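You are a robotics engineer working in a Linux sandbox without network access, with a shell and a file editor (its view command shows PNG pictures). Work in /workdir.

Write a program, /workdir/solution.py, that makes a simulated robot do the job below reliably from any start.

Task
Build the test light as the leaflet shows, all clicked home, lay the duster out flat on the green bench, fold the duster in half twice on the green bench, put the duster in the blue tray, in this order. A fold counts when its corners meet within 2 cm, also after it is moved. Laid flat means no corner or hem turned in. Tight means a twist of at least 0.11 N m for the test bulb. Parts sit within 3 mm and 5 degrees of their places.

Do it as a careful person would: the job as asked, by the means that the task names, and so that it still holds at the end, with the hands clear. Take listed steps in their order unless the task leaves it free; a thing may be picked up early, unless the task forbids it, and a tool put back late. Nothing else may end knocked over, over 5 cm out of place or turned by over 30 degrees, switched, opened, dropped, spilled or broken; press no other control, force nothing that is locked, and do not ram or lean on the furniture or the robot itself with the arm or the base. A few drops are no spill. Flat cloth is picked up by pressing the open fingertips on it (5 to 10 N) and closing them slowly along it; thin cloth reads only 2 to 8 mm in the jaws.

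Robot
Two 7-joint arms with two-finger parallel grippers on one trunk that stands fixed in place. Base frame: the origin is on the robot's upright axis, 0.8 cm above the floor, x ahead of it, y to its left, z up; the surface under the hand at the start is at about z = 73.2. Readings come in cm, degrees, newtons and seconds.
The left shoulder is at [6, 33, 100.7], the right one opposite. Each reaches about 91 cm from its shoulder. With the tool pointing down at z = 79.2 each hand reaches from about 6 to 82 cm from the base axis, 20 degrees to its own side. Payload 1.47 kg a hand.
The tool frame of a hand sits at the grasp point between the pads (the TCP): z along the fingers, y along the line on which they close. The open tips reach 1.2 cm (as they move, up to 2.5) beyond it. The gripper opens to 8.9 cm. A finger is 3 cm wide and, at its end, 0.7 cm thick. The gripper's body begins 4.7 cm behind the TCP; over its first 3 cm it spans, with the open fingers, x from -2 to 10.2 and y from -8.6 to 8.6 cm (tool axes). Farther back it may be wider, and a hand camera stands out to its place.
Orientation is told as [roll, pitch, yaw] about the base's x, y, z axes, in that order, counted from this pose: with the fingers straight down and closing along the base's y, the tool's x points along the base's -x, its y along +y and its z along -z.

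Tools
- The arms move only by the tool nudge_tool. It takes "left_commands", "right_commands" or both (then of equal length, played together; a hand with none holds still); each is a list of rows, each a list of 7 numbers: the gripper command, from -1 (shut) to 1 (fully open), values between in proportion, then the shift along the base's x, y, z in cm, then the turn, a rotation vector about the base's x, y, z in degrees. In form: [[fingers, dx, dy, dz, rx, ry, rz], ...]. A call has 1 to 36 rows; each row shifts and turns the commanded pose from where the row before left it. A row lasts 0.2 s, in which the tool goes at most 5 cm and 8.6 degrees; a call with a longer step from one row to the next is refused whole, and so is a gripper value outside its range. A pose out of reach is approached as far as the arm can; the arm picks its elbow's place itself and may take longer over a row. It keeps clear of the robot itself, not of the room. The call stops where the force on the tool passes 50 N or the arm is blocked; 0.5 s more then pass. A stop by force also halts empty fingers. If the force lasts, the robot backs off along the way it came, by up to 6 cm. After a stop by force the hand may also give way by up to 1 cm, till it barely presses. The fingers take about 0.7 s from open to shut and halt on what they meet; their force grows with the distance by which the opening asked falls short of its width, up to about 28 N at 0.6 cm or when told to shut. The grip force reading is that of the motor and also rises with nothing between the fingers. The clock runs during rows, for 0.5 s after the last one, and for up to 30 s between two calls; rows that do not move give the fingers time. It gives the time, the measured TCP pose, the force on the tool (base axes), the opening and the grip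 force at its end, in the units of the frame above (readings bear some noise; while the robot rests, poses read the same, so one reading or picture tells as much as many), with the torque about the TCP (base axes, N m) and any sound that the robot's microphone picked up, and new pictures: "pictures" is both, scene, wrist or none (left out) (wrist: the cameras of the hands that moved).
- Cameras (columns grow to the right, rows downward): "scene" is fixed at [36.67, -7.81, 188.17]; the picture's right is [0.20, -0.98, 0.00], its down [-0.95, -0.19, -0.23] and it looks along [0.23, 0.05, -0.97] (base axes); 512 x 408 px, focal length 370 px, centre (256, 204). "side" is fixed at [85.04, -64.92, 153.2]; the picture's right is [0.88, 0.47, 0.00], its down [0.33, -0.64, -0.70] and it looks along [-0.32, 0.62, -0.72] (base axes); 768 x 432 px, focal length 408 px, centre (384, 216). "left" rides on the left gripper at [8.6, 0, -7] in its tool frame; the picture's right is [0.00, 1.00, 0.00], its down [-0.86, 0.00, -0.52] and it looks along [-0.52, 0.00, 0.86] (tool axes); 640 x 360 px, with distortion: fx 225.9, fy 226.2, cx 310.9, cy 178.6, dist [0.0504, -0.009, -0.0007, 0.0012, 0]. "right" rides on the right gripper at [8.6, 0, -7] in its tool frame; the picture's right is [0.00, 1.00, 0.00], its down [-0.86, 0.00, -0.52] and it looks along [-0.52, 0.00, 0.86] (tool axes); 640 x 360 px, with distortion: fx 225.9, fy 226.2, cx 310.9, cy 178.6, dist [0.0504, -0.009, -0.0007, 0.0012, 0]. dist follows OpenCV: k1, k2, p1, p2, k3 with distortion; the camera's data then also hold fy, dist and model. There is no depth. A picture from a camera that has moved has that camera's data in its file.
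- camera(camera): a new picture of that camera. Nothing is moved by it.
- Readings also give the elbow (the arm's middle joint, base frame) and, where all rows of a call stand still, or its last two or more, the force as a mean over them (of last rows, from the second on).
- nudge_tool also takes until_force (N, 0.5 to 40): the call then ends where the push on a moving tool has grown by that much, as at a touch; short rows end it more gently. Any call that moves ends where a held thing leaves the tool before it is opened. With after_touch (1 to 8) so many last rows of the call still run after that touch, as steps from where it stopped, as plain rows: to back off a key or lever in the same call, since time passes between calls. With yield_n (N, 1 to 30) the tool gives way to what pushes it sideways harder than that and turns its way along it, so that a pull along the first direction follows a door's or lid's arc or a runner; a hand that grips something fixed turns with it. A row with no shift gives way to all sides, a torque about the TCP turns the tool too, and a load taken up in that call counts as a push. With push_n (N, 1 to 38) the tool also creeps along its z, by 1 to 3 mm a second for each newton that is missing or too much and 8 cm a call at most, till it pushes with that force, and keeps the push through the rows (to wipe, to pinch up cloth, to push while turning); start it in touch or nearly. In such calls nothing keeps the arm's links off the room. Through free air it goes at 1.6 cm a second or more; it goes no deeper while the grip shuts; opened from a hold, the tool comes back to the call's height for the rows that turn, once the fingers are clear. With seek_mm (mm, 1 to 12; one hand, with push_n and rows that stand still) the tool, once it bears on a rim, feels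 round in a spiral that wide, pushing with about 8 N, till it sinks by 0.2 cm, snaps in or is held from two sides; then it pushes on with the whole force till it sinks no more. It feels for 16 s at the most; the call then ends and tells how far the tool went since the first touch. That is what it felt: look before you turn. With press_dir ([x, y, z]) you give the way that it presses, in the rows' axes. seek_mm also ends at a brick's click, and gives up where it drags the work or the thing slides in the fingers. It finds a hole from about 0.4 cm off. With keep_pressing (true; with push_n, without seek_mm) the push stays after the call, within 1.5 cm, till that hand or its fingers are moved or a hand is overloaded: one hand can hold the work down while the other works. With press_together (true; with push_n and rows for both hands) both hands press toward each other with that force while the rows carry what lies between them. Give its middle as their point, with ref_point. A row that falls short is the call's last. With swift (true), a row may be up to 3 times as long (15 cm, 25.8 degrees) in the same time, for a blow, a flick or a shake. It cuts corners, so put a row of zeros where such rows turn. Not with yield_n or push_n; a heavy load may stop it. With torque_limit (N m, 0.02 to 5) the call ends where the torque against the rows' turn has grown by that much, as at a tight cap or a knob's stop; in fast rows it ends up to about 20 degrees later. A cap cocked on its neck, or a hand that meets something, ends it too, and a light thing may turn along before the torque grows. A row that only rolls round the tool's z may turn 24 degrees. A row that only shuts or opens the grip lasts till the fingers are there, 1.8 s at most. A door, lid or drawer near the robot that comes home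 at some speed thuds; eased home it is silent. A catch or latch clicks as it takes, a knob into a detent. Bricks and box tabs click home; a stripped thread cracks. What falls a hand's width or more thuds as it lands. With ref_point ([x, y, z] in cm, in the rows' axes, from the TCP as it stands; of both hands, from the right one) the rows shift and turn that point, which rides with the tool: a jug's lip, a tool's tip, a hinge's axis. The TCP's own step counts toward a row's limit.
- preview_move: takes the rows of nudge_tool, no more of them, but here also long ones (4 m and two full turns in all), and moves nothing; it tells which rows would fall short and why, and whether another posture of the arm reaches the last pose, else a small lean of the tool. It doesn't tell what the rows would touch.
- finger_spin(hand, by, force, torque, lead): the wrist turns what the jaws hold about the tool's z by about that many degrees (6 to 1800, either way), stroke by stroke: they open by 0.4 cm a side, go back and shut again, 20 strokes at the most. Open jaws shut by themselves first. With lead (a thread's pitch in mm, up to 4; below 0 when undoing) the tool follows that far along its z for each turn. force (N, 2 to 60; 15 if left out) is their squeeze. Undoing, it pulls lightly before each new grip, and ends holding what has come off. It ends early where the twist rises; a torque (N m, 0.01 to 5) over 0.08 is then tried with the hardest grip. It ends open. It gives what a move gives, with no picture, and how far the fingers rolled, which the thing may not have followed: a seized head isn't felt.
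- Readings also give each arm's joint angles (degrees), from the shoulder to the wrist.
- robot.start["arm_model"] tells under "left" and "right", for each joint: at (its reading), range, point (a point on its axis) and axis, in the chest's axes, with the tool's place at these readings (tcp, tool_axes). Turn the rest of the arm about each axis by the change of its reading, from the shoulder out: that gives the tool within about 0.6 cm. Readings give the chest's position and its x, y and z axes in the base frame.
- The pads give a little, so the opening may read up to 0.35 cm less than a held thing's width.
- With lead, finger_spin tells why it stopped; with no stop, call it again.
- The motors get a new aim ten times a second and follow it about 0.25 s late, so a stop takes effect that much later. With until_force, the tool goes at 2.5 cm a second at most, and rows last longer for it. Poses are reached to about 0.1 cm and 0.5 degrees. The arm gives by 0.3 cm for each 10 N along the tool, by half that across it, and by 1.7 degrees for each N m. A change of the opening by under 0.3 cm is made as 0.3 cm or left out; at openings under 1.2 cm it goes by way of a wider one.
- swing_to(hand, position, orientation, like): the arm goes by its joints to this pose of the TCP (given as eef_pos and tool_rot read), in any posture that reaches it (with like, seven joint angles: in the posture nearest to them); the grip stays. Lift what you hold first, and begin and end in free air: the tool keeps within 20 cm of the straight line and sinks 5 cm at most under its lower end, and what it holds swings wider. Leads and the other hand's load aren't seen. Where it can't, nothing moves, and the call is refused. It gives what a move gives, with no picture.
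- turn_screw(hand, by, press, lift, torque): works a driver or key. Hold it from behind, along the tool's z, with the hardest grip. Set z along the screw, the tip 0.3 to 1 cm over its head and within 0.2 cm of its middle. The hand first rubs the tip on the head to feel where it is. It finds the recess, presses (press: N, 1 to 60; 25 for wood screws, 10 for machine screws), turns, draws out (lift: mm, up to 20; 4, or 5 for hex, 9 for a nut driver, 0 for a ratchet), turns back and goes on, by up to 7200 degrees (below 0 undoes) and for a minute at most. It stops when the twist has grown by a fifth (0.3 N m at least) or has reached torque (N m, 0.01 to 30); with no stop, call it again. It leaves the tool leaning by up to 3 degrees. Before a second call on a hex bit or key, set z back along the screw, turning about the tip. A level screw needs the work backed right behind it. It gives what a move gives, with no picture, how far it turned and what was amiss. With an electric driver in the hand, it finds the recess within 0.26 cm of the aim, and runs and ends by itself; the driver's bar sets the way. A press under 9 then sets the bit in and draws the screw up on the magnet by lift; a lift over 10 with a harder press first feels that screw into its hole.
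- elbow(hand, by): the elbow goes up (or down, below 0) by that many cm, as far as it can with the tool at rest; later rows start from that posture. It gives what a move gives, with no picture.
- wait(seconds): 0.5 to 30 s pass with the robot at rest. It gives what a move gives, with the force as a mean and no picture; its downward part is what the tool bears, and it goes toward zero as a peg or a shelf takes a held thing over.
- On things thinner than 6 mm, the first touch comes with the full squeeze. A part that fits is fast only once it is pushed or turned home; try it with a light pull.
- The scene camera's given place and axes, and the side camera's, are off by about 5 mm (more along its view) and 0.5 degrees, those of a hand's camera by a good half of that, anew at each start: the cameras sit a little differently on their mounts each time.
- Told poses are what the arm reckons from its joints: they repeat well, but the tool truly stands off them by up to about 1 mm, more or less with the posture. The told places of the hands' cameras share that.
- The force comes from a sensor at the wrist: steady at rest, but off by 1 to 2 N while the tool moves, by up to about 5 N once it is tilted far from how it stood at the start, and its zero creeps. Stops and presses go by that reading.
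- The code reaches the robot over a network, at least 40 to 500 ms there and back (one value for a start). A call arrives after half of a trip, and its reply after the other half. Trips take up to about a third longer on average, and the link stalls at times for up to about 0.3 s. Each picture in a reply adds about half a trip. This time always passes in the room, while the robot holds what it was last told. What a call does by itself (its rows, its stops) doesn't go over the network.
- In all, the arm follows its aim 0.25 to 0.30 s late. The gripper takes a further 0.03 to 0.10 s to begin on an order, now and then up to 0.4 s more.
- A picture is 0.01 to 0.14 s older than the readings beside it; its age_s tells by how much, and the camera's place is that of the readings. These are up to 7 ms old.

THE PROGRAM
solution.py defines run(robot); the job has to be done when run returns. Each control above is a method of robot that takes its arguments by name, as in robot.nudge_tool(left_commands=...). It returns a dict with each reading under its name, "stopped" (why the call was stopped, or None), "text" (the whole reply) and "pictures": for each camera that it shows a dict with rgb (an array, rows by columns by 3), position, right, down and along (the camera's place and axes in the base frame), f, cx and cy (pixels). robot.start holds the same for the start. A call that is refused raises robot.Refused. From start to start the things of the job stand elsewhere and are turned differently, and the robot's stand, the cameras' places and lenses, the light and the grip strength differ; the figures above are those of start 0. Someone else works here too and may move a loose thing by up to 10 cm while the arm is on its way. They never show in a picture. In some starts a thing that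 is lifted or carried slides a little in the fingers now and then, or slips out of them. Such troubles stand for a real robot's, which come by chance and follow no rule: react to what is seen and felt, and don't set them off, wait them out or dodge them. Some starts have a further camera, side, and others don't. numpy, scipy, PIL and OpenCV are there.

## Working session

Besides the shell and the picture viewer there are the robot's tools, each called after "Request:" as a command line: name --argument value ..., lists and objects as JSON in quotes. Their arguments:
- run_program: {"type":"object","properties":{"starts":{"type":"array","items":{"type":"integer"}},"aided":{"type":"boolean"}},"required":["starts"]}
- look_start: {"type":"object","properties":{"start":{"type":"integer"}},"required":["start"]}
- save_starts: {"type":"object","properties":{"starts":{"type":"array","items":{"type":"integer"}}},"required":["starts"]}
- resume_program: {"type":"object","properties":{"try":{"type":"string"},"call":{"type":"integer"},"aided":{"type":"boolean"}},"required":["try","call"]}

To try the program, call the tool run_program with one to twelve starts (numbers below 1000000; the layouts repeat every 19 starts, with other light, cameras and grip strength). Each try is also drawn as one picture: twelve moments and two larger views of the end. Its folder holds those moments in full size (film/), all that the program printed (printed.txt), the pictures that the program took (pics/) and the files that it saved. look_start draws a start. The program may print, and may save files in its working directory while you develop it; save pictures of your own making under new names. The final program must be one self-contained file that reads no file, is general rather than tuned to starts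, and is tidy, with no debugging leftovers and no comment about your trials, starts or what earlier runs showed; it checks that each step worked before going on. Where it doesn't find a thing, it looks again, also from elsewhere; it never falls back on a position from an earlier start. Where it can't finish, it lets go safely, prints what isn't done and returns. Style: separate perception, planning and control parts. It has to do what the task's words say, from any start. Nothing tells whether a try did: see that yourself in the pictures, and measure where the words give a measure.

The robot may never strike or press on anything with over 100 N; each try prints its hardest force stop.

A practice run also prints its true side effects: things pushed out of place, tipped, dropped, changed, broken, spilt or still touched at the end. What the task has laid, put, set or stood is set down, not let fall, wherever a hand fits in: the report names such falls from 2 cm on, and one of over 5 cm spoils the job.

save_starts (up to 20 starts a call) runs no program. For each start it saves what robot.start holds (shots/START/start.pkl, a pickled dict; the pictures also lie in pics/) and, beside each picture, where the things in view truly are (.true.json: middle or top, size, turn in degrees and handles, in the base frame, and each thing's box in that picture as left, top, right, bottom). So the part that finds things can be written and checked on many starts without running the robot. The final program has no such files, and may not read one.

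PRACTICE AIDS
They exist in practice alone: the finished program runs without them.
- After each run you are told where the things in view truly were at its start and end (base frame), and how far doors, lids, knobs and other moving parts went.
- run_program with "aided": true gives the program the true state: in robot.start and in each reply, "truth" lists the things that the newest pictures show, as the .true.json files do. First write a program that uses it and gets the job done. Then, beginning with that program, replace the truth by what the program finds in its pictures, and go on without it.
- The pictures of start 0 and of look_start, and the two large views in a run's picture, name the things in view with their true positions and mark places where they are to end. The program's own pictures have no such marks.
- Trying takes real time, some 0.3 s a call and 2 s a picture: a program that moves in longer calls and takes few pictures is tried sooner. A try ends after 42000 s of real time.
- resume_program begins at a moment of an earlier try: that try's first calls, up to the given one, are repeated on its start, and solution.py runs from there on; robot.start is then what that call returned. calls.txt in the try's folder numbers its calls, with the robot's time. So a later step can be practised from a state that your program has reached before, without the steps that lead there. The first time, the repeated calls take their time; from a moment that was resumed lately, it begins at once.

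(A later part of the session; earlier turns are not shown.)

```bash
cd /workdir && for d in runs/125* runs/126_start1 runs/13[345]*; do echo -n "$(basename $d | sed s/_start/./) "; grep -m1 "  hem " $d/log.txt | cut -c6- | sed "s/  */ /g; s/[,'()]//g"; echo; done | grep hem; python dev/res.py 2 '11[0-9]' '12[0-9]' '13[0-9]' | sed "s/  */ /g"
```

```text
125.10  hem #22 [-13. 27.] [[-1.2 -1.6] [0.6 -1.0]] true [[-1.5 12.1 0.1] [0.3 -15.0 0.1]] [0.7 0. 1.4] [-0.4 0. 0.6]
126.1  hem #136 [-13. 27.] [[0.6 0.1] [0.5 1.1]] true [[0.3 13.8 0.1] [0.4 -12.9 -0.0]] [ 0.4 -0. 0.2] [-0.1 0. -0. ]
133.10  hem #22 [-13. 27.] [[-1.0 -2.6] [1.2 -1.9]] true [[-1.3 10.9 0.1] [1.0 -16.1 0.1]] [0.7 0.1 1.6] [-0.3 0.1 0.6]
134.17  hem #25 [-5. 27.] [[-0.6 -1.1] [-0.1 -0.6]] true [[-0.8 12.6 0.1] [-0.2 -14.5 0.1]] [ 1.1 -0. 0.9] [-0.6 0. 0.4]
135.39  hem #646 [-13. 27.] [[-0.4 0.2] [-1.0 1.2]] true [[-0.9 14.0 -0.0] [-1.2 -12.6 -0.0]] [ 0.8 -0.1 1. ] [-0.8 -0. 0.8]
135.40  hem #627 [-5. 29.] [[-0.4 -0.1] [0.8 0.2]] true [[-0.4 13.6 -0.1] [1.1 -13.6 -0.1]] [ 0.8 -0. 0.5] [0.2 0. 0.4]
135.42  hem #599 [-6. 27.] [[0.8 -0.4] [-0.1 0.0]] true [[0.7 13.4 -0.1] [0.1 -13.7 -0.1]] [ 0.8 -0. 0.9] [-0.6 0.1 0.5]
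135.45  hem #600 [-6. 27.] [[0.3 -0.2] [1.9 0.2]] true [[0.4 13.8 0.0] [2.3 -13.6 -0.1]] [-0.4 -0.1 0.2] [ 0.6 -0.1 1.1]
135.46  hem #617 [-6. 27.] [[0.1 -0.6] [1.0 0.1]] true [[-0.1 13.3 0.4] [1.3 -13.8 0.0]] [ 0.9 -0. 1.1] [-0.5 -0. 1. ]
135.49  hem #606 [-6. 27.] [[1.9 0.1] [1.0 0.8]] true [[2.1 14.1 -0.0] [1.2 -12.8 0.4]] [1.1 0. 1. ] [-0.5 -0. 0.5]
135.50  hem #641 [-3. 27.] [[-0.9 0.4] [0.2 0.9]] true [[-0.7 14.3 0.1] [0.5 -12.9 -0.1]] [-0.6 -0. -0.6] [ 1.1 -0. 0.8]
135.51  hem #603 [-13. 27.] [[0.9 -1.8] [2.6 -1.1]] true [[0.6 11.9 0.0] [2.5 -15.0 0.0]] [0.5 0. 0.2] [-0.5 0.1 1. ]
135.52  hem #1122 [-6. 27.] [[1.0 -0.9] [1.2 -0.4]] true [[1.1 13.2 0.1] [1.3 -14.3 0.1]] [-1.2 0. 1. ] [0. 0.1 1.1]
135.54  hem #684 [-9. 27.] [[-1.0 -0.8] [-1.1 0.0]] true [[-1.2 13.1 0.0] [-1.3 -14.0 0.0]] [ 0.5 -0. 1.4] [-0.6 0. 1.4]
125 10 l-0/0/20/10>24 w180 c2 0.55 [ 0.1 0. ] [ 0.1 -0.2] [ 0. 0.2] [ 0.1 0.2 0.6 0.6] ['13.9 13.2', '13.6 13.4']
126 1 l+0/0/20/10>30 w179 c1 1.09 [-0.1 0. ] [ 0.3 -0.2] [ 0.8 -0.4] [-0. 0.1 0.2 0.4] ['13.1 13.6', '13.3 13.3']
134 17 l-0,0/20,10>30 w180 c2 1.46 [-0.3 0.3] [-0.4 0.3] [-0.7 1.3] [ 0.1 0.2 0.3 0.4] ['13.6 13.6', '13.4 13.4']
135 39 l+0,0/20,10>30 w180 c3 16.42 [ -1.9 -16.1] [ 0.5 0. ] [ 0.4 0.2] [-0. -0. 0.1 0.2] ['12.9 6.6', '13.5 14.2']
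135 40 l-0,0/20,10>30 w180 c3 1.41 [ 0.2 0.6] [-0.1 -0.4] [ 0.3 -0.8] [-0.1 0. 0. 0.2] ['13.4 13.6', '13.7 13.4']
135 42 l-0,0/20,10>30 w180 c1 2.18 [-0.1 0.4] [-1.2 1.5] [-1.1 1.8] [-0.1 -0.1 0.3 0.3] ['13.8 14.1', '13.4 13.6']
135 45 l-0,0/20,10>30 w179 c0 1.04 [ 0.5 -0.4] [ 0.2 -0.8] [ 0.5 -0.9] [-0.1 0. 0.1 0.2] ['13.4 13.9', '13.5 13.5']
135 46 l-0,0/20,10>30 w179 c1 0.85 [-0.1 -0.3] [ 0.5 0.2] [ 0.3 -0.5] [ 0. 0.1 0.2 0.3] ['13.4 13.6', '13.8 13.4']
135 49 l-0,0/20,10>24 w-179 c1 1.14 [ 1. -0.4] [ 0.1 -0.4] [ 0.8 0. ] [-0. 0.1 0.2 0.3] ['13.8 13.2', '13.8 14.2']
135 50 l-0,0/20,10>30 w179 c0 1.46 [ 0. -0.6] [ 0. -1.5] [ 0.6 -1.3] [-0.1 -0. 0.2 0.4] ['13.4 13.9', '13.3 13.4']
135 51 l-0,0/20,10>30 w180 c1 2.13 [ 0.4 0.7] [ 0.4 -0.8] [ 0.7 0.4] [ 0. 0.1 1.6 1.6] ['13.9 13.6', '13.7 13.8']
135 52 l-0,0/20,10>24 w180 c1 0.83 [ 0.4 -0.6] [ 0.3 0.2] [ 0.2 -0.6] [ 0.1 0.2 0.3 0.4] ['13.5 13.8', '13.6 13.5']
```

```bash
cd /workdir && cat dev/fold0.py; grep -A3 -m3 "at edge" runs/135_start52/log.txt | cut -c1-150 | head -8; grep -n -m3 push_n runs/135_start52/calls.txt | cut -c1-250; sed -n '615,618p' runs/135_start52/calls.txt | cut -c1-300
```

```text
import sys; sys.path.insert(0,'dev'); from fake import *
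def rect(c,a,b,yaw):
    P=grid(c-25,c+25,.125); return Outline(P,np.all(np.abs((P-c)@turn(UP*yaw)[:2,:2])<[a/2,b/2],-1),np.ones(P.shape[:2],bool))
def setup(k):
    R=Fake(k); C=Workcell(Link(R)); F=true_frame(shot_truth(k))
    for h in C.hands: h.frame=F; h.is_calibrated=True; h.view=lambda:None
    S=C.scene=Scene.__new__(Scene); S.low=np.array([-22.5,-60.]); S.high=np.array([47,68.]); S.poses={p:TIGHT_BULB if p is BULB else p.seat for p in KIT}; S.tray=pose_of([-3,55,0])
    S.clutter=skin([slab(4.4,4.4,0,4)+[12.3,5.3,0],np.r_[box((24,-20,0),(34,26,7)),box((31,-20,7),(34,26,27))]],.9)
    return C,S
SQ4=np.array([[(-1,1),(-1,-1)],[(1,1),(1,-1)]])
if __name__=='__main__':
  for k in map(int,sys.argv[1:]):
    C,S=setup(k); sp=S.space(); out=[]; m=np.array([-6,27.])
    for plan,size,angs in ((plan_second_fold,27.2,(90,-90)),(plan_stow,13.6,(90,180))):
        t=time.time(); p=scooping_place(S,C.hands,plan,size); o=['y%.0f %.0fs'%(p[1],time.time()-t)]
        for dy,yaw in ((0,0),(.7,3),(-.7,-3)):
            c=plan(S,C.hands,p+(0,dy)+np.outer((-size/2,size/2),heading(yaw))); o.append('---' if not c else '%s%+d%s/%d:%.1f'%(c.hand.side[0],np.sign(azimuth_and_lean(c.poses[0])[0]),'' if dy else c.hem.round().astype(int),180.5-tilt_of(c.poses[-2]),c.cost))
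        for a in (angs,np.negative(angs)):
            try: o.append('%d'%plan_turn(sp,C.left,m,[(p[0]+4,27),p+(3,0),p],a)[1])
            except Mishap: o.append('NOTURN')
        m=p+(6.8,0); out.append(' '.join(o))
    print('%2d'%k,' | '.join(out),flush=True)
 895   at edge #616 [-24.   37.2  -0.9] [-21.2  10.2  -0.1] [1.  0.5 3.3]
 906   scoop #620 l 0.15 0.0 y35 z 2.9
 907 PRINT #621 The duster: its hem wasn't caught; looking again.
 936 look 52 #636 f0 0.97 v102 1 a0.98 [-9.1 25.4] 
 949   at edge #644 [-24.   36.   -0.5] [-21.    9.8   0. ] [0.7 0.8 4.1]
 960   scoop #648 l 0.15 0.0 y33 z 3.1
 962 PRINT #649 The duster: its hem wasn't caught; looking again.
 988 look 52 #661 f0 0.96 v105 0 a0.97 [-9.3 25.2] 
615 1094.8 s nudge_tool
616 1095.8 s nudge_tool
617 1098.1 s nudge_tool
618 1100.2 s nudge_tool
```

```bash
cd /workdir && git log --oneline 2>/dev/null | head -3; cp -r src /tmp/src_135 && cat > /tmp/e.py <<'E'
import sys; sys.path.insert(0,'dev'); from ed import *
sub('30','''        """Whether the view shows the outline where it was."""
        inside, outside = (at_height(self.points + self.inward * depth, height) for depth in (0.7, -0.9))
        wrong = view.sample(view.colours["green"], inside) + view.sample(view.colours[colour], outside)
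        return wrong.sum() < 0.25 * view.sample(view.unhidden, inside).sum() + 1
''','''        """Whether the view shows the outline where it was, be it thin or thick there."""
        inside, outside = (np.array([at_height(self.points + self.inward * depth, z) for z in (0, 1.2)]) for depth in (0.7, -0.9))
        wrong = view.sample(view.colours["green"], inside).min(0) + view.sample(view.colours[colour], outside).min(0)
        return wrong.sum() < 0.2 * view.sample(view.unhidden, inside[0]).sum() + 1
''')
sub('30','def is_seen_in(self, view, colour, height):','def is_seen_in(self, view, colour):')
sub('80','duster.is_seen_in(hand.view(), "yellow", self.level())','duster.is_seen_in(hand.view(), "yellow")')
sub('40',' & (joints[:, 3] > 24) & (joints[:, 3] < 177)',' & (joints[:, 3] > 24)')
block('45','    def strain(','    def cheapest(','''    def strain(self, hand, poses):
        """A cost for holding each pose: it grows near the arm's limits and is infinite beyond them.

        To get through a straight wrist, an arm throws its elbow out to the side that the fingers point away from.
        """
        poses = np.asarray(poses)
        joints, reached = hand.arm.solve(hand.frame @ poses)
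        spare = np.minimum(joints - hand.arm.low, hand.arm.high - joints)
        spare[:, 3] = np.minimum(joints[:, 3] - 33, 183 - joints[:, 3])
        room = self.elbow_room(hand, joints)
        cost = np.sum(np.maximum(30 - spare, 0) ** 2, 1) / 300 + 8 * (room < 12.5) * (13.5 - room)
        leftward = np.sum(heading(hand.outward(poses[:, :3, 3]) + 90) * poses[:, :2, 2], 1)
        is_wall_in_reach = (leftward < 0.02) & (self.wall - hand.shoulder[1] < 45)
        cost += self.straight_wrist_cost * (joints[:, 5] < 4) * np.where(is_wall_in_reach, 8, 1)
        return np.where(reached & (spare[:, 3] > 5) & (room > 11), cost, np.inf)

''')
sub('55','''            self.spaces[hand].straight_wrist_cost = 30 if scene.high[1] - hand.shoulder[1] < 45 else 4''','''            self.spaces[hand].straight_wrist_cost = 4''')
sub('55','''stands are in the way.

    An arm throws its elbow out to get through a straight wrist, which is to be avoided beside the wall.
    """''','''stands are in the way."""''')
sub('55','(20 - self.lean) / 3','(30 - self.lean) / 3')
sub('55','(20, 15), (10, 0, -12))','(30, 25, 20, 15), (10, 0, -12))')
sub('55','''- 0.35, 2)
        touch, edge = dip * heading(self.lean)[1], OVERHANG - 0.3
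        runs = -0.8, touch - 0.9, touch + 0.5, edge,''','''- 0.35, 2.3)
        touch, edge = dip * heading(self.lean)[1], OVERHANG - 0.3
        runs = -0.8, touch - 0.9, min(touch + 0.5, edge), edge,''')
sub('60','''        path = [stations[0]] * 4 + [poses for start, end in zip(stations, stations[1:]) for poses in self.leg(start, end, 2)]
        self.follow(path, [None] * len(path), push=4)''','''        force_error = np.clip(max(hand.read("wrist_force")[2] for hand in self.hands), 0, 5)
        path = [stations[0]] * 6 + [poses for start, end in zip(stations, stations[1:]) for poses in self.leg(start, end, 2)]
        self.follow(path, [None] * len(path), push=4.5 + force_error)''')
sub('dev/fold1.py',"P.first_fold(27.4)","P.first_fold(27.4,1.3)")
sub('dev/fold1.py',"F=sorted(glob.glob('runs/12[03]_start%d/c*.state'%k))","F=sorted(glob.glob('runs/12[03]_start%d/c*.state'%k)+glob.glob('runs/135_start%d/c*.state'%(k+38)))")
sub('dev/why5.py',"P.first_fold(27.4)","P.first_fold(27.4,1.3)")
E
python /tmp/e.py && time ./f1.sh
```

```text
 0 l+-10,0/20,10>18 r+0,0/25,10>30 -5,27 w0 c12 6s | y24 l-0,0/25,10>24 3,24 w180 c3 7s | y24 l-0,0/25,10>18 -8,55 w-0 c5 6s
 1 l+0,0/25,10>30 r+17,17/15,10>30 -13,27 w0 c15 6s | y34 l+0,0/25,10>30 3,34 w180 c4 5s | y34 l+0,0/25,10>30 -8,54 w-0 c5 4s
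 2 l+-10,0/20,0>12 r+0,0/25,10>30 -13,27 w0 c18 6s | y20 l-0,0/25,10>30 3,20 w180 c4 6s | y10 l-0,0/25,10>30 3,55 w180 c5 5s
 3 l+-10,0/20,10>18 r+0,0/25,10>30 -19,27 w0 c10 4s | y28 l-10,0/20,10>24 -9,28 w180 c13 5s | y28 l-10,0/20,10>30 -8,55 w0 c6 2s
 4 l-0,0/25,10>30 r+0,0/25,10>30 -6,27 w-180 c8 2s | y24 l-0,0/25,10>30 3,24 w180 c2 7s | y24 l-0,0/25,10>30 -3,49 w90 c4 4s
 5 l+-17,0/15,-12>30 r+0,0/25,10>30 -6,27 w-180 c17 2s | y20 r+0,0/25,10>24 3,20 w180 c3 7s | y12 l-0,0/25,10>30 -2,49 w90 c4 3s
 6 l+-10,0/20,0>30 r+0,0/25,10>24 -6,27 w-180 c13 3s | y22 l-0,0/25,10>30 3,22 w180 c2 7s | y22 l-0,0/25,10>12 -8,54 w-0 c9 6s
 7 l-24,0/15,-12>30 r+10,0/20,10>24 -3,27 w-180 c31 4s | y20 l-0,0/25,10>30 3,20 w180 c2 6s | y8 l-0,0/25,10>12 -8,55 w-0 c10 5s
 8 l+-10,0/20,0>30 r+0,0/25,10>12 -6,27 w-180 c18 7s | y20 l-0,0/25,10>30 3,20 w180 c3 7s | y16 l-0,0/25,10>18 -8,55 w-0 c5 6s
 9 l+-10,0/20,10>30 r+0,0/25,10>30 -19,27 w0 c7 3s | y28 l+-10,0/20,10>24 -1,28 w180 c7 7s | y4 l-0,0/25,10>24 -8,55 w0 c3 4s
10 l+-10,0/20,10>18 r+0,0/25,10>30 -5,27 w0 c12 5s | y22 l-0,0/25,10>24 3,22 w180 c3 6s | y22 l-0,0/25,10>18 -9,55 w0 c5 5s
11 l+-10,0/20,10>30 r+0,0/25,10>30 -6,27 w-180 c9 2s | y26 l-0,0/25,10>24 3,26 w180 c3 7s | y26 l-0,0/25,10>24 3,55 w180 c5 5s
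12 l-24,0/15,-12>30 r+10,0/20,10>24 -3,27 w-180 c31 4s | y20 l-0,0/25,10>30 3,20 w180 c2 5s | y18 l-0,0/25,10>12 -8,55 w-0 c9 5s
13 l+-10,0/20,10>12 r+0,0/25,10>30 -13,27 w0 c18 6s | y20 l-0,0/25,10>30 3,20 w180 c3 7s | y16 l-0,0/25,10>30 -2,49 w90 c4 4s
14 l-0,0/25,10>30 r+0,0/25,10>30 -6,27 w-180 c5 2s | y30 l-0,0/25,10>24 3,30 w180 c3 6s | y26 l-0,0/25,10>30 3,54 w180 c4 4s
15 l+-10,0/20,10>18 r+0,0/25,10>30 -9,27 w0 c12 5s | y26 l-10,0/20,10>24 -1,26 w180 c6 7s | y16 l-0,0/25,10>24 -9,55 w0 c3 4s
16 l+-10,0/20,-12>12 r+0,0/20,10>30 -9,27 w0 c25 5s | y20 l-10,0/20,-12>30 3,20 w180 c11 7s | y2 l-0,0/25,10>30 3,54 w180 c5 5s
17 l+-10,0/20,10>18 r+0,0/25,10>30 -5,27 w0 c13 6s | y28 l-0,0/25,10>24 3,28 w180 c3 7s | y26 l-0,0/25,10>18 -9,55 w0 c5 5s
18 l+-10,0/20,10>30 r+0,0/25,10>24 -6,27 w-180 c10 3s | y22 l-0,0/25,10>24 -1,22 w180 c4 6s | y22 l-0,0/25,10>18 -9,55 w0 c5 5s
real	2m32.560s
user	4m50.431s
sys	0m0.205s
```

```bash
cd /workdir && cat > /tmp/e.py <<'E'
import sys; sys.path.insert(0,'dev'); from ed import *
sub('55','(30 - self.lean) / 3','(25 - self.lean) / 3')
sub('55','(30, 25, 20, 15), (10, 0, -12))','(25, 20, 15), (10, 0, -12))')
sub('10','HEM_RUN =','''GRIP_READINGS = (0.1, 0.28), (0.172, 0.33), (0.28, 0.5)  # What the jaws read on a smooth hem after no, one and two folds.
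HEM_RUN =''')
sub('80','self.folds, self.tugs, self.lifts = [], 0, 0','self.folds, self.tugs, self.misses, self.is_hem_bent = [], 0, 0, False')
sub('80','''CORNER_INSETS[self.lifts % 2]
        self.lifts += 1
''','''CORNER_INSETS[self.misses % 2]
''')
sub('80','''DUSTER_SIDE / 2).mean(0))''','''DUSTER_SIDE / 2).mean(0) - 0.5 * carry.along)''')
sub('80','''        angles, ends = -bearing(ways), duster.ends()
        is_ready = np.abs(angles).min() < 5 and abs(planner.edge + 0.2 - ends[0, 0]) < 0.45
''','''        ways = [way for way in ways if way[0] < 0.8 or not self.is_hem_bent]
        angles, ends = -bearing(ways), duster.ends()
        is_ready = np.abs(angles).min() < 5 and abs(planner.edge + 0.2 - ends[0, 0]) < 0.65
''')
sub('80','''            self.folds, self.last_seen = [heading(bearing(fold) + angle) for fold in self.folds], place
''','''            self.folds = [heading(bearing(fold) + angle) for fold in self.folds]
            self.last_seen, self.is_hem_bent = place, False
''')
block('80','''    @staticmethod
    def take_hem''','''    @staticmethod
    def find_hem''','''    def take_hem(self, team, carry):
        """Scoops the hem up. A grip that misses a layer or bunches the hem is let go, though less readily each time."""
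        team.move(carry.taking[1], step=2)
        team.glide(carry.taking[2:], Scoop.OPENINGS[2:], 0.8)
        thin, thick = np.add(GRIP_READINGS[len(self.folds)], self.misses // 2 * np.array([-0.04, 0.1]))
        if not all(max(thin, 0.1) < hand.opening < thick for hand in team.hands):
            self.misses, self.is_hem_bent = self.misses + 1, True
            team.glide(carry.taking[[6, 5, 4, 0]], np.take(Scoop.OPENINGS, [6, 5, 4, 0]), 0.8)
            raise Mishap("its hem wasn't caught well")
        self.misses, self.is_hem_bent = 0, False
        for hand in team.hands:
            hand.raise_elbow()

''')
sub('dev/trace.py',"after_static(Folder,'take_hem',lambda x,t,c:log('  plan',ds(c)))","""_th=Folder.take_hem
def th(f,t,c): log('  plan',ds(c)); _th(f,t,c)
Folder.take_hem=th""")
sub('dev/trace.py',"    if step<1: log('  scoop","    if step<1 and len(W)>4: log('  scoop")
sub('dev/trace.py',"t.hands[0].read('wrist_force'))","*[h.read('wrist_force')[2] for h in t.hands])")
sub('dev/x1.py',"f.lifts=0;","f.misses=0; f.is_hem_bent=False;")
sub('dev/w1.py',"f.lifts=0;","f.misses=0; f.is_hem_bent=False;")
E
python /tmp/e.py; echo "LIMIT[0]=700; STOP=9; RESUME={44:'135_start44/c584'}" > dev/v.py; ./build.sh dev/trace.py dev/x1.py dev/j.py dev/v.py; ls runs/135_start44/*.state | tr '\n' ' '
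```

```text
runs/135_start44/bridge.state runs/135_start44/bulb.state runs/135_start44/c530.state runs/135_start44/c539.state runs/135_start44/c548.state runs/135_start44/c560.state runs/135_start44/c572.state runs/135_start44/c584.state runs/135_start44/holder.state runs/135_start44/neon.state runs/135_start44/ring.state runs/135_start44/switch.state runs/135_start44/terminal.state 
```

Request:
resume_program --try "135_start44" --call 584 --aided true

```text
start 44: the program ran to its end; ended at 1224 s after 105 calls; force stops 0; side effects: none; picture: runs/137_start44/film.png
truly, at the start (base frame, cm): skirt ring middle [47.5, -4.3, 75.8], turned 3.0 degrees; bulb holder middle [40.4, -2.6, 76.9], turned -11.0 degrees; test bulb middle [72.0, 1.7, 76.8], turned 21.0 degrees; switch module middle [41.1, -23.0, 76.1], turned 96.0 degrees; fuse bridge middle [62.0, 1.8, 75.6], turned -10.0 degrees; pilot neon middle [47.3, 10.0, 75.6], turned 140.0 degrees; probe terminal middle [36.1, -18.9, 75.6], turned -36.0 degrees; duster middle [52.6, 18.7, 76.8], its own corners [[45.4, 25.4, 75.0], [49.7, 16.0, 75.1], [53.0, 5.6, 78.5], [63.3, 25.9, 75.0]], 36% lying open; green bench top [67.9, -27.5, 74.9], turned -87.0 degrees; blue tray top [49.5, 45.3, 75.3], turned -87.0 degrees; solder reel middle [55.0, -40.1, 79.2], turned -87.0 degrees; folded beige shorts middle [51.9, -42.8, 77.3], turned -86.0 degrees; folded beige shorts middle [50.1, -44.4, 75.7], turned -89.0 degrees; red tape middle [48.9, -48.9, 79.1], turned -87.0 degrees
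truly, at the end (base frame, cm): skirt ring middle [54.3, -4.4, 79.8], turned 94.0 degrees; bulb holder middle [54.3, -4.4, 79.1], turned 74.0 degrees; test bulb middle [54.3, -4.4, 82.9], turned 138.0 degrees; switch module middle [54.6, -10.1, 78.3], turned -87.0 degrees; fuse bridge middle [56.9, -15.3, 78.2], turned -87.0 degrees; pilot neon middle [52.8, -13.7, 78.2], turned -143.0 degrees; probe terminal middle [52.9, -16.6, 78.2], turned -108.0 degrees; duster middle [50.2, 45.1, 75.8], its own corners [[43.6, 51.7, 75.7], [43.4, 51.1, 75.8], [41.9, 49.8, 75.4], [43.8, 51.0, 76.2]], 26% lying open; green bench top [67.9, -27.5, 74.9], turned -87.0 degrees; blue tray top [49.5, 45.3, 75.3], turned -87.0 degrees; red tape middle [48.9, -48.9, 79.1], turned -87.0 degrees; blue tray middle [49.5, 45.3, 76.3], turned -87.0 degrees; folded beige shorts middle [51.9, -42.8, 77.3], turned -86.0 degrees; folded beige shorts middle [50.1, -44.4, 75.7], turned -89.0 degrees; solder reel middle [55.0, -40.1, 79.2], turned -87.0 degrees; grey shorts middle [59.0, -84.4, 78.3], its own corners (two of the hem, then the upper outer ends) [[54.4, -83.5, 75.1], [55.9, -96.5, 75.1], [66.3, -95.9, 75.5], [68.2, -80.9, 75.1]], the middle of its top edge [61.4, -91.8, 75.1], 18% lying open
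```

```bash
cd /workdir && ls -d runs/* | tail -1; cut -c6-170 $(ls -d runs/* | tail -1)/log.txt | sed "s/  */ /g; s/[][,'()]//g" | head -28
```

```text
runs/137_start44
 j #1 nudge 1  7 -2 -8 143 0 40 87  10. 33. 130. -31 -19 -1 126 0 73 0 
 j #2 swing 0  16 4 2 104 -19 71 90  13. 31. 130. -31 -19 -1 126 0 73 0 
 j #5 swing 0  34 24 -1 76 -17 74 74  20. 24. 125. -31 -19 -1 126 0 73 0 
look 44 #7 f0 0.96 v2 0 a0.97  1.6 30.3 
 j #8 swing 0  26 3 7 136 -1 41 -96  12. 29. 130. -31 -19 -1 126 0 73 0 
 j #9 nudge 2  26 3 7 136 -1 41 -96  12. 29. 130. -31 -19 -1 126 0 73 0 
 j #10 nudge 3  32 12 1 138 0 30 -96  16. 27. 128. -31 -19 -1 126 0 73 0 
 j #11 nudge 10  40 12 5 138 -3 30 -83  14. 25. 128. -31 -19 -1 126 0 73 0 
 j #12 nudge 3  39 3 6 136 0 41 -85  11. 28. 130. -31 -19 -1 126 0 73 0 
 j #13 swing 0  21 6 -6 100 15 85 -127  14. 31. 129. -31 -19 -1 126 0 73 0 
 j #14 nudge 2  21 6 -6 100 15 85 -127  14. 31. 129. -31 -19 -1 126 0 73 0 
look 44 #16 f0 0.97 v3 1 a0.98 -4.5 24.9 
 j #17 swing 0  10 -9 -1 155 0 34 -81  6. 33. 131. -31 -19 -1 126 0 73 0 
 j #18 nudge 2  10 -9 -1 155 0 34 -81  6. 33. 131. -31 -19 -1 126 0 73 0 
 j #19 swing 0  10 -9 -1 155 0 34 -81  6. 33. 131.  47 16 1 123 0 41 -42 
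 j #20 nudge 0  10 -9 -1 155 0 34 -81  6. 33. 131.  47 16 1 123 0 41 -41 
 j #23 nudge 2  11 -2 -1 156 0 25 -81  10. 32. 130.  47 21 1 124 0 35 -41 
 j #24 nudge 9  14 -11 4 168 1 23 -71  5. 33. 130.  48 14 3 136 -2 30 -41 
 at edge #24 -24.3 36.8 0.  -24.1 9.7 -0.1 5.5 3.9
 j #25 nudge 1  15 -18 3 168 2 30 -71  2. 34. 130.  47 10 3 136 -1 34 -41 
 j #26 nudge 3  12 -19 8 176 -3 14 -64  1. 33. 130.  53 10 -1 142 -19 24 -24 
 plan l-0:0/25:10>30 r+0:0/25:10>18 w-180 c13
 j #27 nudge 2  56 -7 -48 167 -126 11 44  9. 35. 130.  69 15 -17 142 -65 16 22 
 j #28 nudge 14  52 -24 -46 172 -53 24 -31  4. 42. 129.  53 9 -1 142 -19 24 -24 
 scoop #28 l 0.15 0.15 y35 z 3.9 3.6
 elbow #30 l  46 -23 -38 173 -47 21 -35
 j #30 elbow 0  46 -23 -38 173 -47 21 -35  3. 41. 129.  53 9 -1 142 -19 24 -23 
 j #31 nudge 16  56 18 -62 90 15 99 -94  16. 26. 128.  37 36 -1 52 7 100 -56 
```

```bash
cd /workdir && grep -v " j #" runs/137_start44/log.txt | cut -c6-200 | sed "s/  */ /g; s/[][,'()]//g" | tail -n +6; python dev/tile.py "runs/137_start44/top0[2-9].png" 5
```

```text
 elbow #30 l  46 -23 -38 173 -47 21 -35
 hem #36 -6. 27. -1.0 -0.2 -0.1 0.2 true -1.0 13.6 0.1 0.1 -13.6 0.1 -0.7 -0. -0.1 -0.3 -0.1 0.3
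look 44 #43 f1 0.66 v8 1 a1.00 -12.8 26.7 13.4 13.4 27.2 27.6 -7.1 -6.9 -6.8 -6.5 -13.5 13.4 13.9 -13.3 0.4 0.2 0.1 0.1
look 44 #55 f1 0.62 v10 1 a1.00 -10.1 21.9 13.4 13.5 27.2 27.4 -6.9 -6.8 -6.7 -6.4 -13.6 13.5 14.0 -13.4 0.2 0.2 0.1 0.0 oh1.5/1.0
 plan l-0:0/25:10>30 w180 c0
 scoop #60 l 0.21 y22 z 2.8 2.3
 hem #64  4. 22. 0.1 -0.4 -0.1 0.1 true -0.2 6.8 0.2 0.3 6.7 0.1
look 44 #69 f2 0.92 v14 1 a0.99 -2.9 21.8 13.3 13.8 13.4 13.4 -6.8 -7.0 -6.7 -6.5 6.9 6.3 6.8 6.1 0.2 0.1 0.1 0.4
look 44 #83 f2 0.88 v16 1 a1.00 -17. 21.9 13.1 13.9 13.5 13.5 -7.1 -7.2 -7.0 -6.9 6.7 6.0 6.6 5.9 -0.1 -0.2 -0.2 0.2 oh1.4/1.4
 plan l-0:0/25:10>18 w-0 c3
 scoop #91 l 0.33 y22 z 3.0 2.9 2.7 2.3
look 44 #98 f2 2.57 v20 1 a0.98 -1.4 54.9 14.5 13.8 13.1 13.2 -6.5 -6.8 -8.3 -6.4 6.9 6.4 5.2 6.2 0.8 0.9 0.5 1.3
```

View /workdir/m.png

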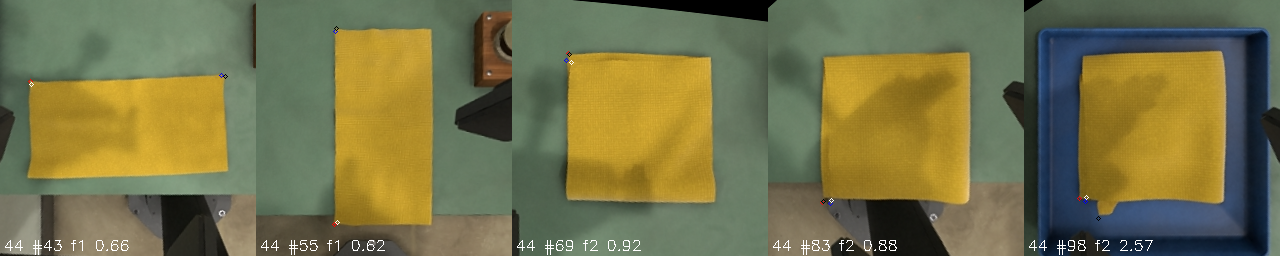

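```bash
cd /workdir && head -3 runs/137_start44/calls.txt; wc -l runs/137_start44/calls.txt; sed -n '668,674p' runs/137_start44/calls.txt; ls runs/137_start44/pics | tail -4; cat dev/force.py dev/shots.py; grep -l side shots/*/pics/*side.json | cut -d/ -f2 | tr '\n' ' '
```

```text
1 0.1 s camera
2 0.4 s camera
3 0.7 s camera
689 runs/137_start44/calls.txt
668 1183.0 s swing_to
669 1184.4 s nudge_tool
670 1185.6 s wait
671 1185.9 s camera
672 1189.2 s swing_to
673 1190.4 s wait
674 1190.6 s camera
746_left.json
746_left.png
749_left.json
749_left.png
def force(L,R):
    def scoops(P,hand,y,aside=0):
        inset,*w=L if hand.side=='left' else R
        for f in (1,-1):
            s=Scoop(hand,aside-np.sign(aside)*inset,f,*w)
            if np.isfinite(P.spaces[hand].strain(hand,s.taking((P.edge,y,0),BACK))).all(): yield s
    FoldPlanner.scoops=scoops
import sys,glob,cv2,numpy as np,os,re
pat=sys.argv[2] if len(sys.argv)>2 else '.'; rows=[]
for a in sys.argv[1].split(','):
  for r in sorted(glob.glob(f'/workdir/runs/{a}*')):
    fs=[f for f in sorted(glob.glob(r+'/shot*.png')) if re.search(pat,os.path.basename(f))]+sorted(glob.glob(r+'/top*.png'))[-1:]
    ims=[cv2.imread(f) for f in fs]; ims=[m if len(m)==200 else cv2.resize(m,(200,200),interpolation=cv2.INTER_AREA) for m in ims]; row=[]
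    for m in ims:
        if sum(x.shape[1] for x in row)+m.shape[1]>1850: rows.append(np.hstack(row)); row=[]
        row.append(m)
    if row: rows.append(np.hstack(row))
w=max(r.shape[1] for r in rows); cv2.imwrite('/workdir/m.png',np.vstack([np.pad(r,((0,0),(0,w-r.shape[1]),(0,0))) for r in rows]))
```

```bash
cd /workdir && cat > /tmp/e.py <<'E'
import sys; sys.path.insert(0,'dev'); from ed import *
sub('55','''    def stow(self, ends):
        """The hand beside the tray lays the folded duster in it with its crease first. Turning it over would shift its layers."""''','''    def stow(self, ends, aside):
        """The hand beside the tray lays the folded duster in it with its crease first. Turning it over would shift its layers."""''')
sub('55','''for scoop in itertools.islice(self.scoops(hand, ends[0, 1]), 2))

    def scooping''','''for scoop in itertools.islice(self.scoops(hand, ends[0, 1], aside), 2))

    def scooping''')
block('80','    def fold_second(','    def pick_up(','''    def fold_second(self, duster):
        planner, lengthwise = FoldPlanner(self.scene, self.cell.hands), duster.axes(self.folds[0])[1]
        carry = self.prepare(duster, planner, planner.second_fold, self.handiest([lengthwise, -lengthwise]))
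        if carry:
            team = self.pick_up(duster, carry)
            self.fold_over(team, carry, self.find_hem(team, carry, DUSTER_SIDE / 2).mean(0) - 0.5 * carry.along)

    def stow(self, duster):
        """Carries the duster by a hem, near the four corners so that they stay together."""
        planner, way = FoldPlanner(self.scene, self.cell.hands), self.handiest([duster.axes(fold)[0] for fold in self.folds])
        aside = -STOW_ASIDE * np.sign(sum(self.folds) @ duster.axes(way)[1])
        carry = self.prepare(duster, planner, lambda ends: planner.stow(ends, aside), way)
        if carry:
            team = self.pick_up(duster, carry)
            self.last_seen = self.scene.tray[:2, 3]
            team.glide(carry.landing, Scoop.RELEASE, 1.4)

    def handiest(self, ways):
        """The one of the duster's directions that is to point to the back. A hem that was caught badly is turned away."""
        return max(ways, key=lambda way: way[0] - 3 * (self.is_hem_bent and way[0] > 0.8))

    def prepare(self, duster, planner, plan, way):
        """The planned carry, if a hem juts over the front edge and the way points to the back.

        Else the duster is turned where there is room for that, and slid to the edge.
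        """
        angle, ends = -bearing(way), duster.ends()
        carry = abs(angle) < 5 and abs(planner.edge + 0.2 - ends[0, 0]) < 0.65 and plan(ends)
        if not carry:
            space, place = self.scene.space(), planner.scooping_place(plan, length(np.subtract(*duster.ends(way))))
            is_close = abs(angle) < 10 and abs(duster.middle[1] - place[1]) < 4
            places = [place] if is_close else [(place[0] + 4, self.place[1]), place + (3, 0), place]
            self.drag(space, plan_turn(space, self.hand, duster.middle, places, angle), TURN_OPENING)
            self.folds = [heading(bearing(fold) + angle) for fold in self.folds]
            self.last_seen, self.is_hem_bent = place, False
        return carry

''')
block('55','def plan_turn(','def keeps_off_stops','''def plan_turn(space, hand, middle, places, angle):
    """Poses that press on the duster's middle and slide it through the places. They turn it by the angle on the first leg."""
    tips = at_height([middle, middle, *places, places[-1]], [7] + [PRESS_HEIGHT] * (len(places) + 1) + [7])
    offers = [tips_at(tips, np.array([attitude(azimuth) for azimuth in azimuths]), TURN_OPENING)
              for azimuths in np.arange(0, 360, 20)[:, None] + angle * (np.arange(len(tips)) > 1)
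              if keeps_off_stops(hand, tips, azimuths)]
    choice, _ = space.best(hand, offers, np.zeros(len(offers)), TURN_OPENING, 0.5)
    if choice is None:
        raise Mishap("there is no room to turn it")
    return offers[choice]


''')
sub('10','GRIP_DEPTH =','''STOW_ASIDE = 3.5  # How far from the middle of its hem the folded duster is held.
GRIP_DEPTH =''')
sub('dev/fold1.py','(P.stow,13.6)','(lambda e:P.stow(e,3.5),13.6),(lambda e:P.stow(e,-3.5),13.6)')
E
python /tmp/e.py; cat > dev/z.py <<'E'
# stepwise landing with the corners' true places and pictures
def peek(t,tag):
    h=t.hands[0]; v=h.view(); C=corners(h.frame); p=apply(h.pose,[0,0,2.45])
    log('   ',tag,p.round(1),*(C-[*p[:2],0]).round(1)); cv2.imwrite('shot%03d_l.png'%_N[0],cv2.resize(v.rgb[60:360,110:510,::-1],(267,200),interpolation=cv2.INTER_AREA))
_g=Team.glide
def gl(t,P,W,step):
    if step<1: return _g(t,P,W,step)
    for i in range(len(P)):
        _g(t,P[i:i+1],W[i:i+1],step)
        if i<6: peek(t,i)
Team.glide=gl
E
echo "LIMIT[0]=400; STOP=9; RESUME={44:'137_start44/c83'}; STOW_ASIDE=0" > dev/v.py; ./build.sh dev/trace.py dev/x1.py dev/z.py dev/v.py
```

```text
(no output)
```

Request:
resume_program --try "137_start44" --call 671 --aided true

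```text
start 44: the program ran to its end; ended at 1235 s after 37 calls; force stops 0; side effects: none; picture: runs/138_start44/film.png
truly, at the start (base frame, cm): skirt ring middle [47.5, -4.3, 75.8], turned 3.0 degrees; bulb holder middle [40.4, -2.6, 76.9], turned -11.0 degrees; test bulb middle [72.0, 1.7, 76.8], turned 21.0 degrees; switch module middle [41.1, -23.0, 76.1], turned 96.0 degrees; fuse bridge middle [62.0, 1.8, 75.6], turned -10.0 degrees; pilot neon middle [47.3, 10.0, 75.6], turned 140.0 degrees; probe terminal middle [36.1, -18.9, 75.6], turned -36.0 degrees; duster middle [52.6, 18.7, 76.8], its own corners [[45.4, 25.4, 75.0], [49.7, 16.0, 75.1], [53.0, 5.6, 78.5], [63.3, 25.9, 75.0]], 36% lying open; green bench top [67.9, -27.5, 74.9], turned -87.0 degrees; blue tray top [49.5, 45.3, 75.3], turned -87.0 degrees; solder reel middle [55.0, -40.1, 79.2], turned -87.0 degrees; folded beige shorts middle [51.9, -42.8, 77.3], turned -86.0 degrees; folded beige shorts middle [50.1, -44.4, 75.7], turned -89.0 degrees; red tape middle [48.9, -48.9, 79.1], turned -87.0 degrees
truly, at the end (base frame, cm): skirt ring middle [54.3, -4.4, 79.8], turned 94.0 degrees; bulb holder middle [54.3, -4.4, 79.1], turned 74.0 degrees; test bulb middle [54.3, -4.4, 82.9], turned 138.0 degrees; switch module middle [54.6, -10.1, 78.3], turned -87.0 degrees; fuse bridge middle [56.9, -15.3, 78.2], turned -87.0 degrees; pilot neon middle [52.8, -13.7, 78.2], turned -143.0 degrees; probe terminal middle [52.9, -16.6, 78.2], turned -108.0 degrees; duster middle [50.2, 45.3, 75.8], its own corners [[43.7, 51.9, 75.6], [43.5, 51.4, 75.7], [42.0, 50.1, 75.4], [43.9, 51.2, 76.1]], 26% lying open; green bench top [67.9, -27.5, 74.9], turned -87.0 degrees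; blue tray top [49.5, 45.3, 75.3], turned -87.0 degrees; red tape middle [48.9, -48.9, 79.1], turned -87.0 degrees; blue tray middle [49.5, 45.3, 76.3], turned -87.0 degrees; folded beige shorts middle [51.9, -42.8, 77.3], turned -86.0 degrees; folded beige shorts middle [50.1, -44.4, 75.7], turned -89.0 degrees; solder reel middle [55.0, -40.1, 79.2], turned -87.0 degrees; grey shorts middle [59.0, -84.4, 78.3], its own corners (two of the hem, then the upper outer ends) [[54.4, -83.5, 75.1], [55.9, -96.5, 75.1], [66.3, -95.9, 75.5], [68.2, -80.9, 75.1]], the middle of its top edge [61.4, -91.8, 75.1], 18% lying open
```

```bash
cd /workdir && ./lg.sh 138 14 200; python dev/shots.py 138
```

```text
look 44 #3 f2 0.88 v1 1 a1.00 -17. 21.9 13.2 14.  13.5 13.5 -6.9 -7.1 -6.8 -6.8 6.9 6.2 6.8 6.1 -0.1 -0.2 -0.2 0.2 oh1.4/1.4
 plan l-0:0/25:10>18 w-0 c3
 scoop #11 l 0.33 y22 z 3.0 2.8 2.8 2.3
 0  0.3 55.2 9.3 -0.7 6.7 10.7 -0.8 6.3 10.6 -0.5 6.7 9.6 -0.2 6. 10.8
 1 -3.6 55.2 5.5 -1.1 6.7 6.7 -1. 6.2 6.7 -2.9 5.8 5.4 -0.4 5.9 6.9
 2 -5.7 55.2 3.  -1. 6.7 4.3 -1.1 6.2 4.2 -3.7 4.5 2.7 -0.5 6. 4.5
 3 -5.7 55.3 1.7 -1.2 6.7 2.9 -1.5 6. 2.7 -3.9 4.5 2.1 -0.6 6. 3.1
 4 -6.5 55.1 1.5 -1.4 6.8 1.3 -1.5 6.3 1.4 -3.2 5. 1.  -1. 6.1 1.7
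 5 -7.5 55.1 1.8 -0.4 6.8 0.7 -0.6 6.3 0.8 -2.2 5.1 0.5 -0.2 6.1 1.2
look 44 #30 f2 2.48 v11 1 a0.99 -1.3 55.1 14.7 13.9 13.1 13.2 -6.6 -6.8 -8.4 -6.4 6.8 6.3 5.1 6.1 0.7 0.8 0.5 1.2
```

View /workdir/m.png

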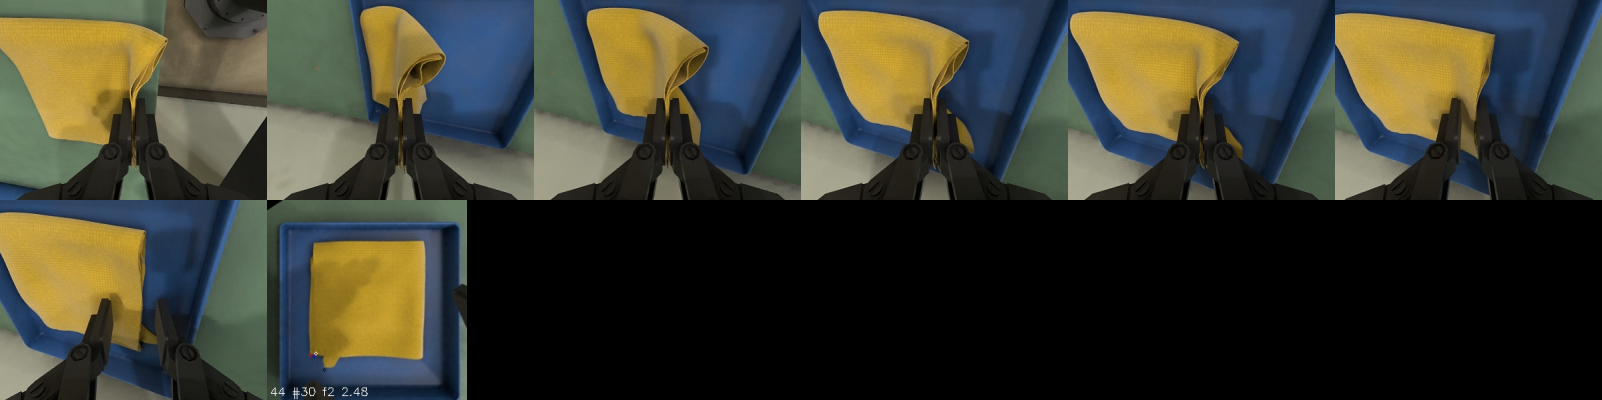

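```bash
cd /workdir && echo "LIMIT[0]=400; STOP=9; RESUME={44:'137_start44/c83'}; STOW_ASIDE=3" > dev/v.py; ./build.sh dev/trace.py dev/x1.py dev/z.py dev/v.py
```

```text
(no output)
```

Request:
resume_program --try "137_start44" --call 671 --aided true

```text
start 44: the program ran to its end; ended at 1238 s after 39 calls; force stops 0; side effects: none; picture: runs/139_start44/film.png
truly, at the start (base frame, cm): skirt ring middle [47.5, -4.3, 75.8], turned 3.0 degrees; bulb holder middle [40.4, -2.6, 76.9], turned -11.0 degrees; test bulb middle [72.0, 1.7, 76.8], turned 21.0 degrees; switch module middle [41.1, -23.0, 76.1], turned 96.0 degrees; fuse bridge middle [62.0, 1.8, 75.6], turned -10.0 degrees; pilot neon middle [47.3, 10.0, 75.6], turned 140.0 degrees; probe terminal middle [36.1, -18.9, 75.6], turned -36.0 degrees; duster middle [52.6, 18.7, 76.8], its own corners [[45.4, 25.4, 75.0], [49.7, 16.0, 75.1], [53.0, 5.6, 78.5], [63.3, 25.9, 75.0]], 36% lying open; green bench top [67.9, -27.5, 74.9], turned -87.0 degrees; blue tray top [49.5, 45.3, 75.3], turned -87.0 degrees; solder reel middle [55.0, -40.1, 79.2], turned -87.0 degrees; folded beige shorts middle [51.9, -42.8, 77.3], turned -86.0 degrees; folded beige shorts middle [50.1, -44.4, 75.7], turned -89.0 degrees; red tape middle [48.9, -48.9, 79.1], turned -87.0 degrees
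truly, at the end (base frame, cm): skirt ring middle [54.3, -4.4, 79.8], turned 94.0 degrees; bulb holder middle [54.3, -4.4, 79.1], turned 74.0 degrees; test bulb middle [54.3, -4.4, 82.9], turned 138.0 degrees; switch module middle [54.6, -10.1, 78.3], turned -87.0 degrees; fuse bridge middle [56.9, -15.3, 78.2], turned -87.0 degrees; pilot neon middle [52.8, -13.7, 78.2], turned -143.0 degrees; probe terminal middle [52.9, -16.6, 78.2], turned -108.0 degrees; duster middle [48.6, 44.7, 75.6], its own corners [[55.8, 38.7, 75.4], [55.8, 39.7, 75.5], [55.9, 39.1, 75.4], [55.6, 39.3, 75.7]], 26% lying open; green bench top [67.9, -27.5, 74.9], turned -87.0 degrees; blue tray top [49.5, 45.3, 75.3], turned -87.0 degrees; blue tray middle [49.5, 45.3, 76.3], turned -87.0 degrees; red tape middle [48.9, -48.9, 79.1], turned -87.0 degrees; folded beige shorts middle [51.9, -42.8, 77.3], turned -86.0 degrees; folded beige shorts middle [50.1, -44.4, 75.7], turned -89.0 degrees; solder reel middle [55.0, -40.1, 79.2], turned -87.0 degrees; grey shorts middle [59.0, -84.4, 78.3], its own corners (two of the hem, then the upper outer ends) [[54.4, -83.5, 75.1], [55.9, -96.5, 75.1], [66.3, -95.9, 75.5], [68.2, -80.9, 75.1]], the middle of its top edge [61.4, -91.8, 75.1], 18% lying open
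```

```bash
cd /workdir && ./lg.sh 139 14 200; python dev/shots.py 139
```

```text
look 44 #3 f2 0.88 v1 1 a1.00 -17. 21.9 13.1 13.9 13.5 13.5 -7.1 -7.2 -7.0 -6.9 6.7 6.1 6.6 5.9 -0.1 -0.2 -0.2 0.2 oh1.4/1.4
 plan l-0:0/25:10>30 w180 c4
 scoop #11 l 0.33 y25 z 3.4 3.3 3.2 2.8
 0 -5. 51.9 9.2  0.6 -3.7 10.9  0.7 -2.7 10.7  0.7 -3.4 10.5  0.6 -3.1 11. 
 1 -1. 51.9 5.4  0.7 -3.7 7.1  0.7 -2.8 6.8  0.8 -3.4 6.5  0.7 -3.2 7.1
 2  1. 51.9 3.   0.7 -3.7 4.6  0.8 -2.8 4.3  0.8 -3.4 4.1  0.8 -3.1 4.7
 3  1.2 51.9 1.6  0.8 -3.7 3.2  0.8 -2.8 2.9  0.9 -3.4 2.7  0.8 -3.2 3.3
 4  1.8 51.8 1.7  1.2 -3.7 2.4  1.2 -2.7 2.4  1.1 -3.3 2.2  0.9 -3.1 2.5
 5  2.9 51.9 2.3  0.6 -3.7 0.5  0.7 -2.7 0.6  0.8 -3.3 0.5  0.5 -3.1 0.8
look 44 #32 f2 1.00 v11 1 a0.97 -3.6 54.7 13.6 13.3 13.2 13.3 6.7 6.8 6.8 6.5 -7.1 -6.1 -6.7 -6.4 0.5 0.6 0.5 0.8
```

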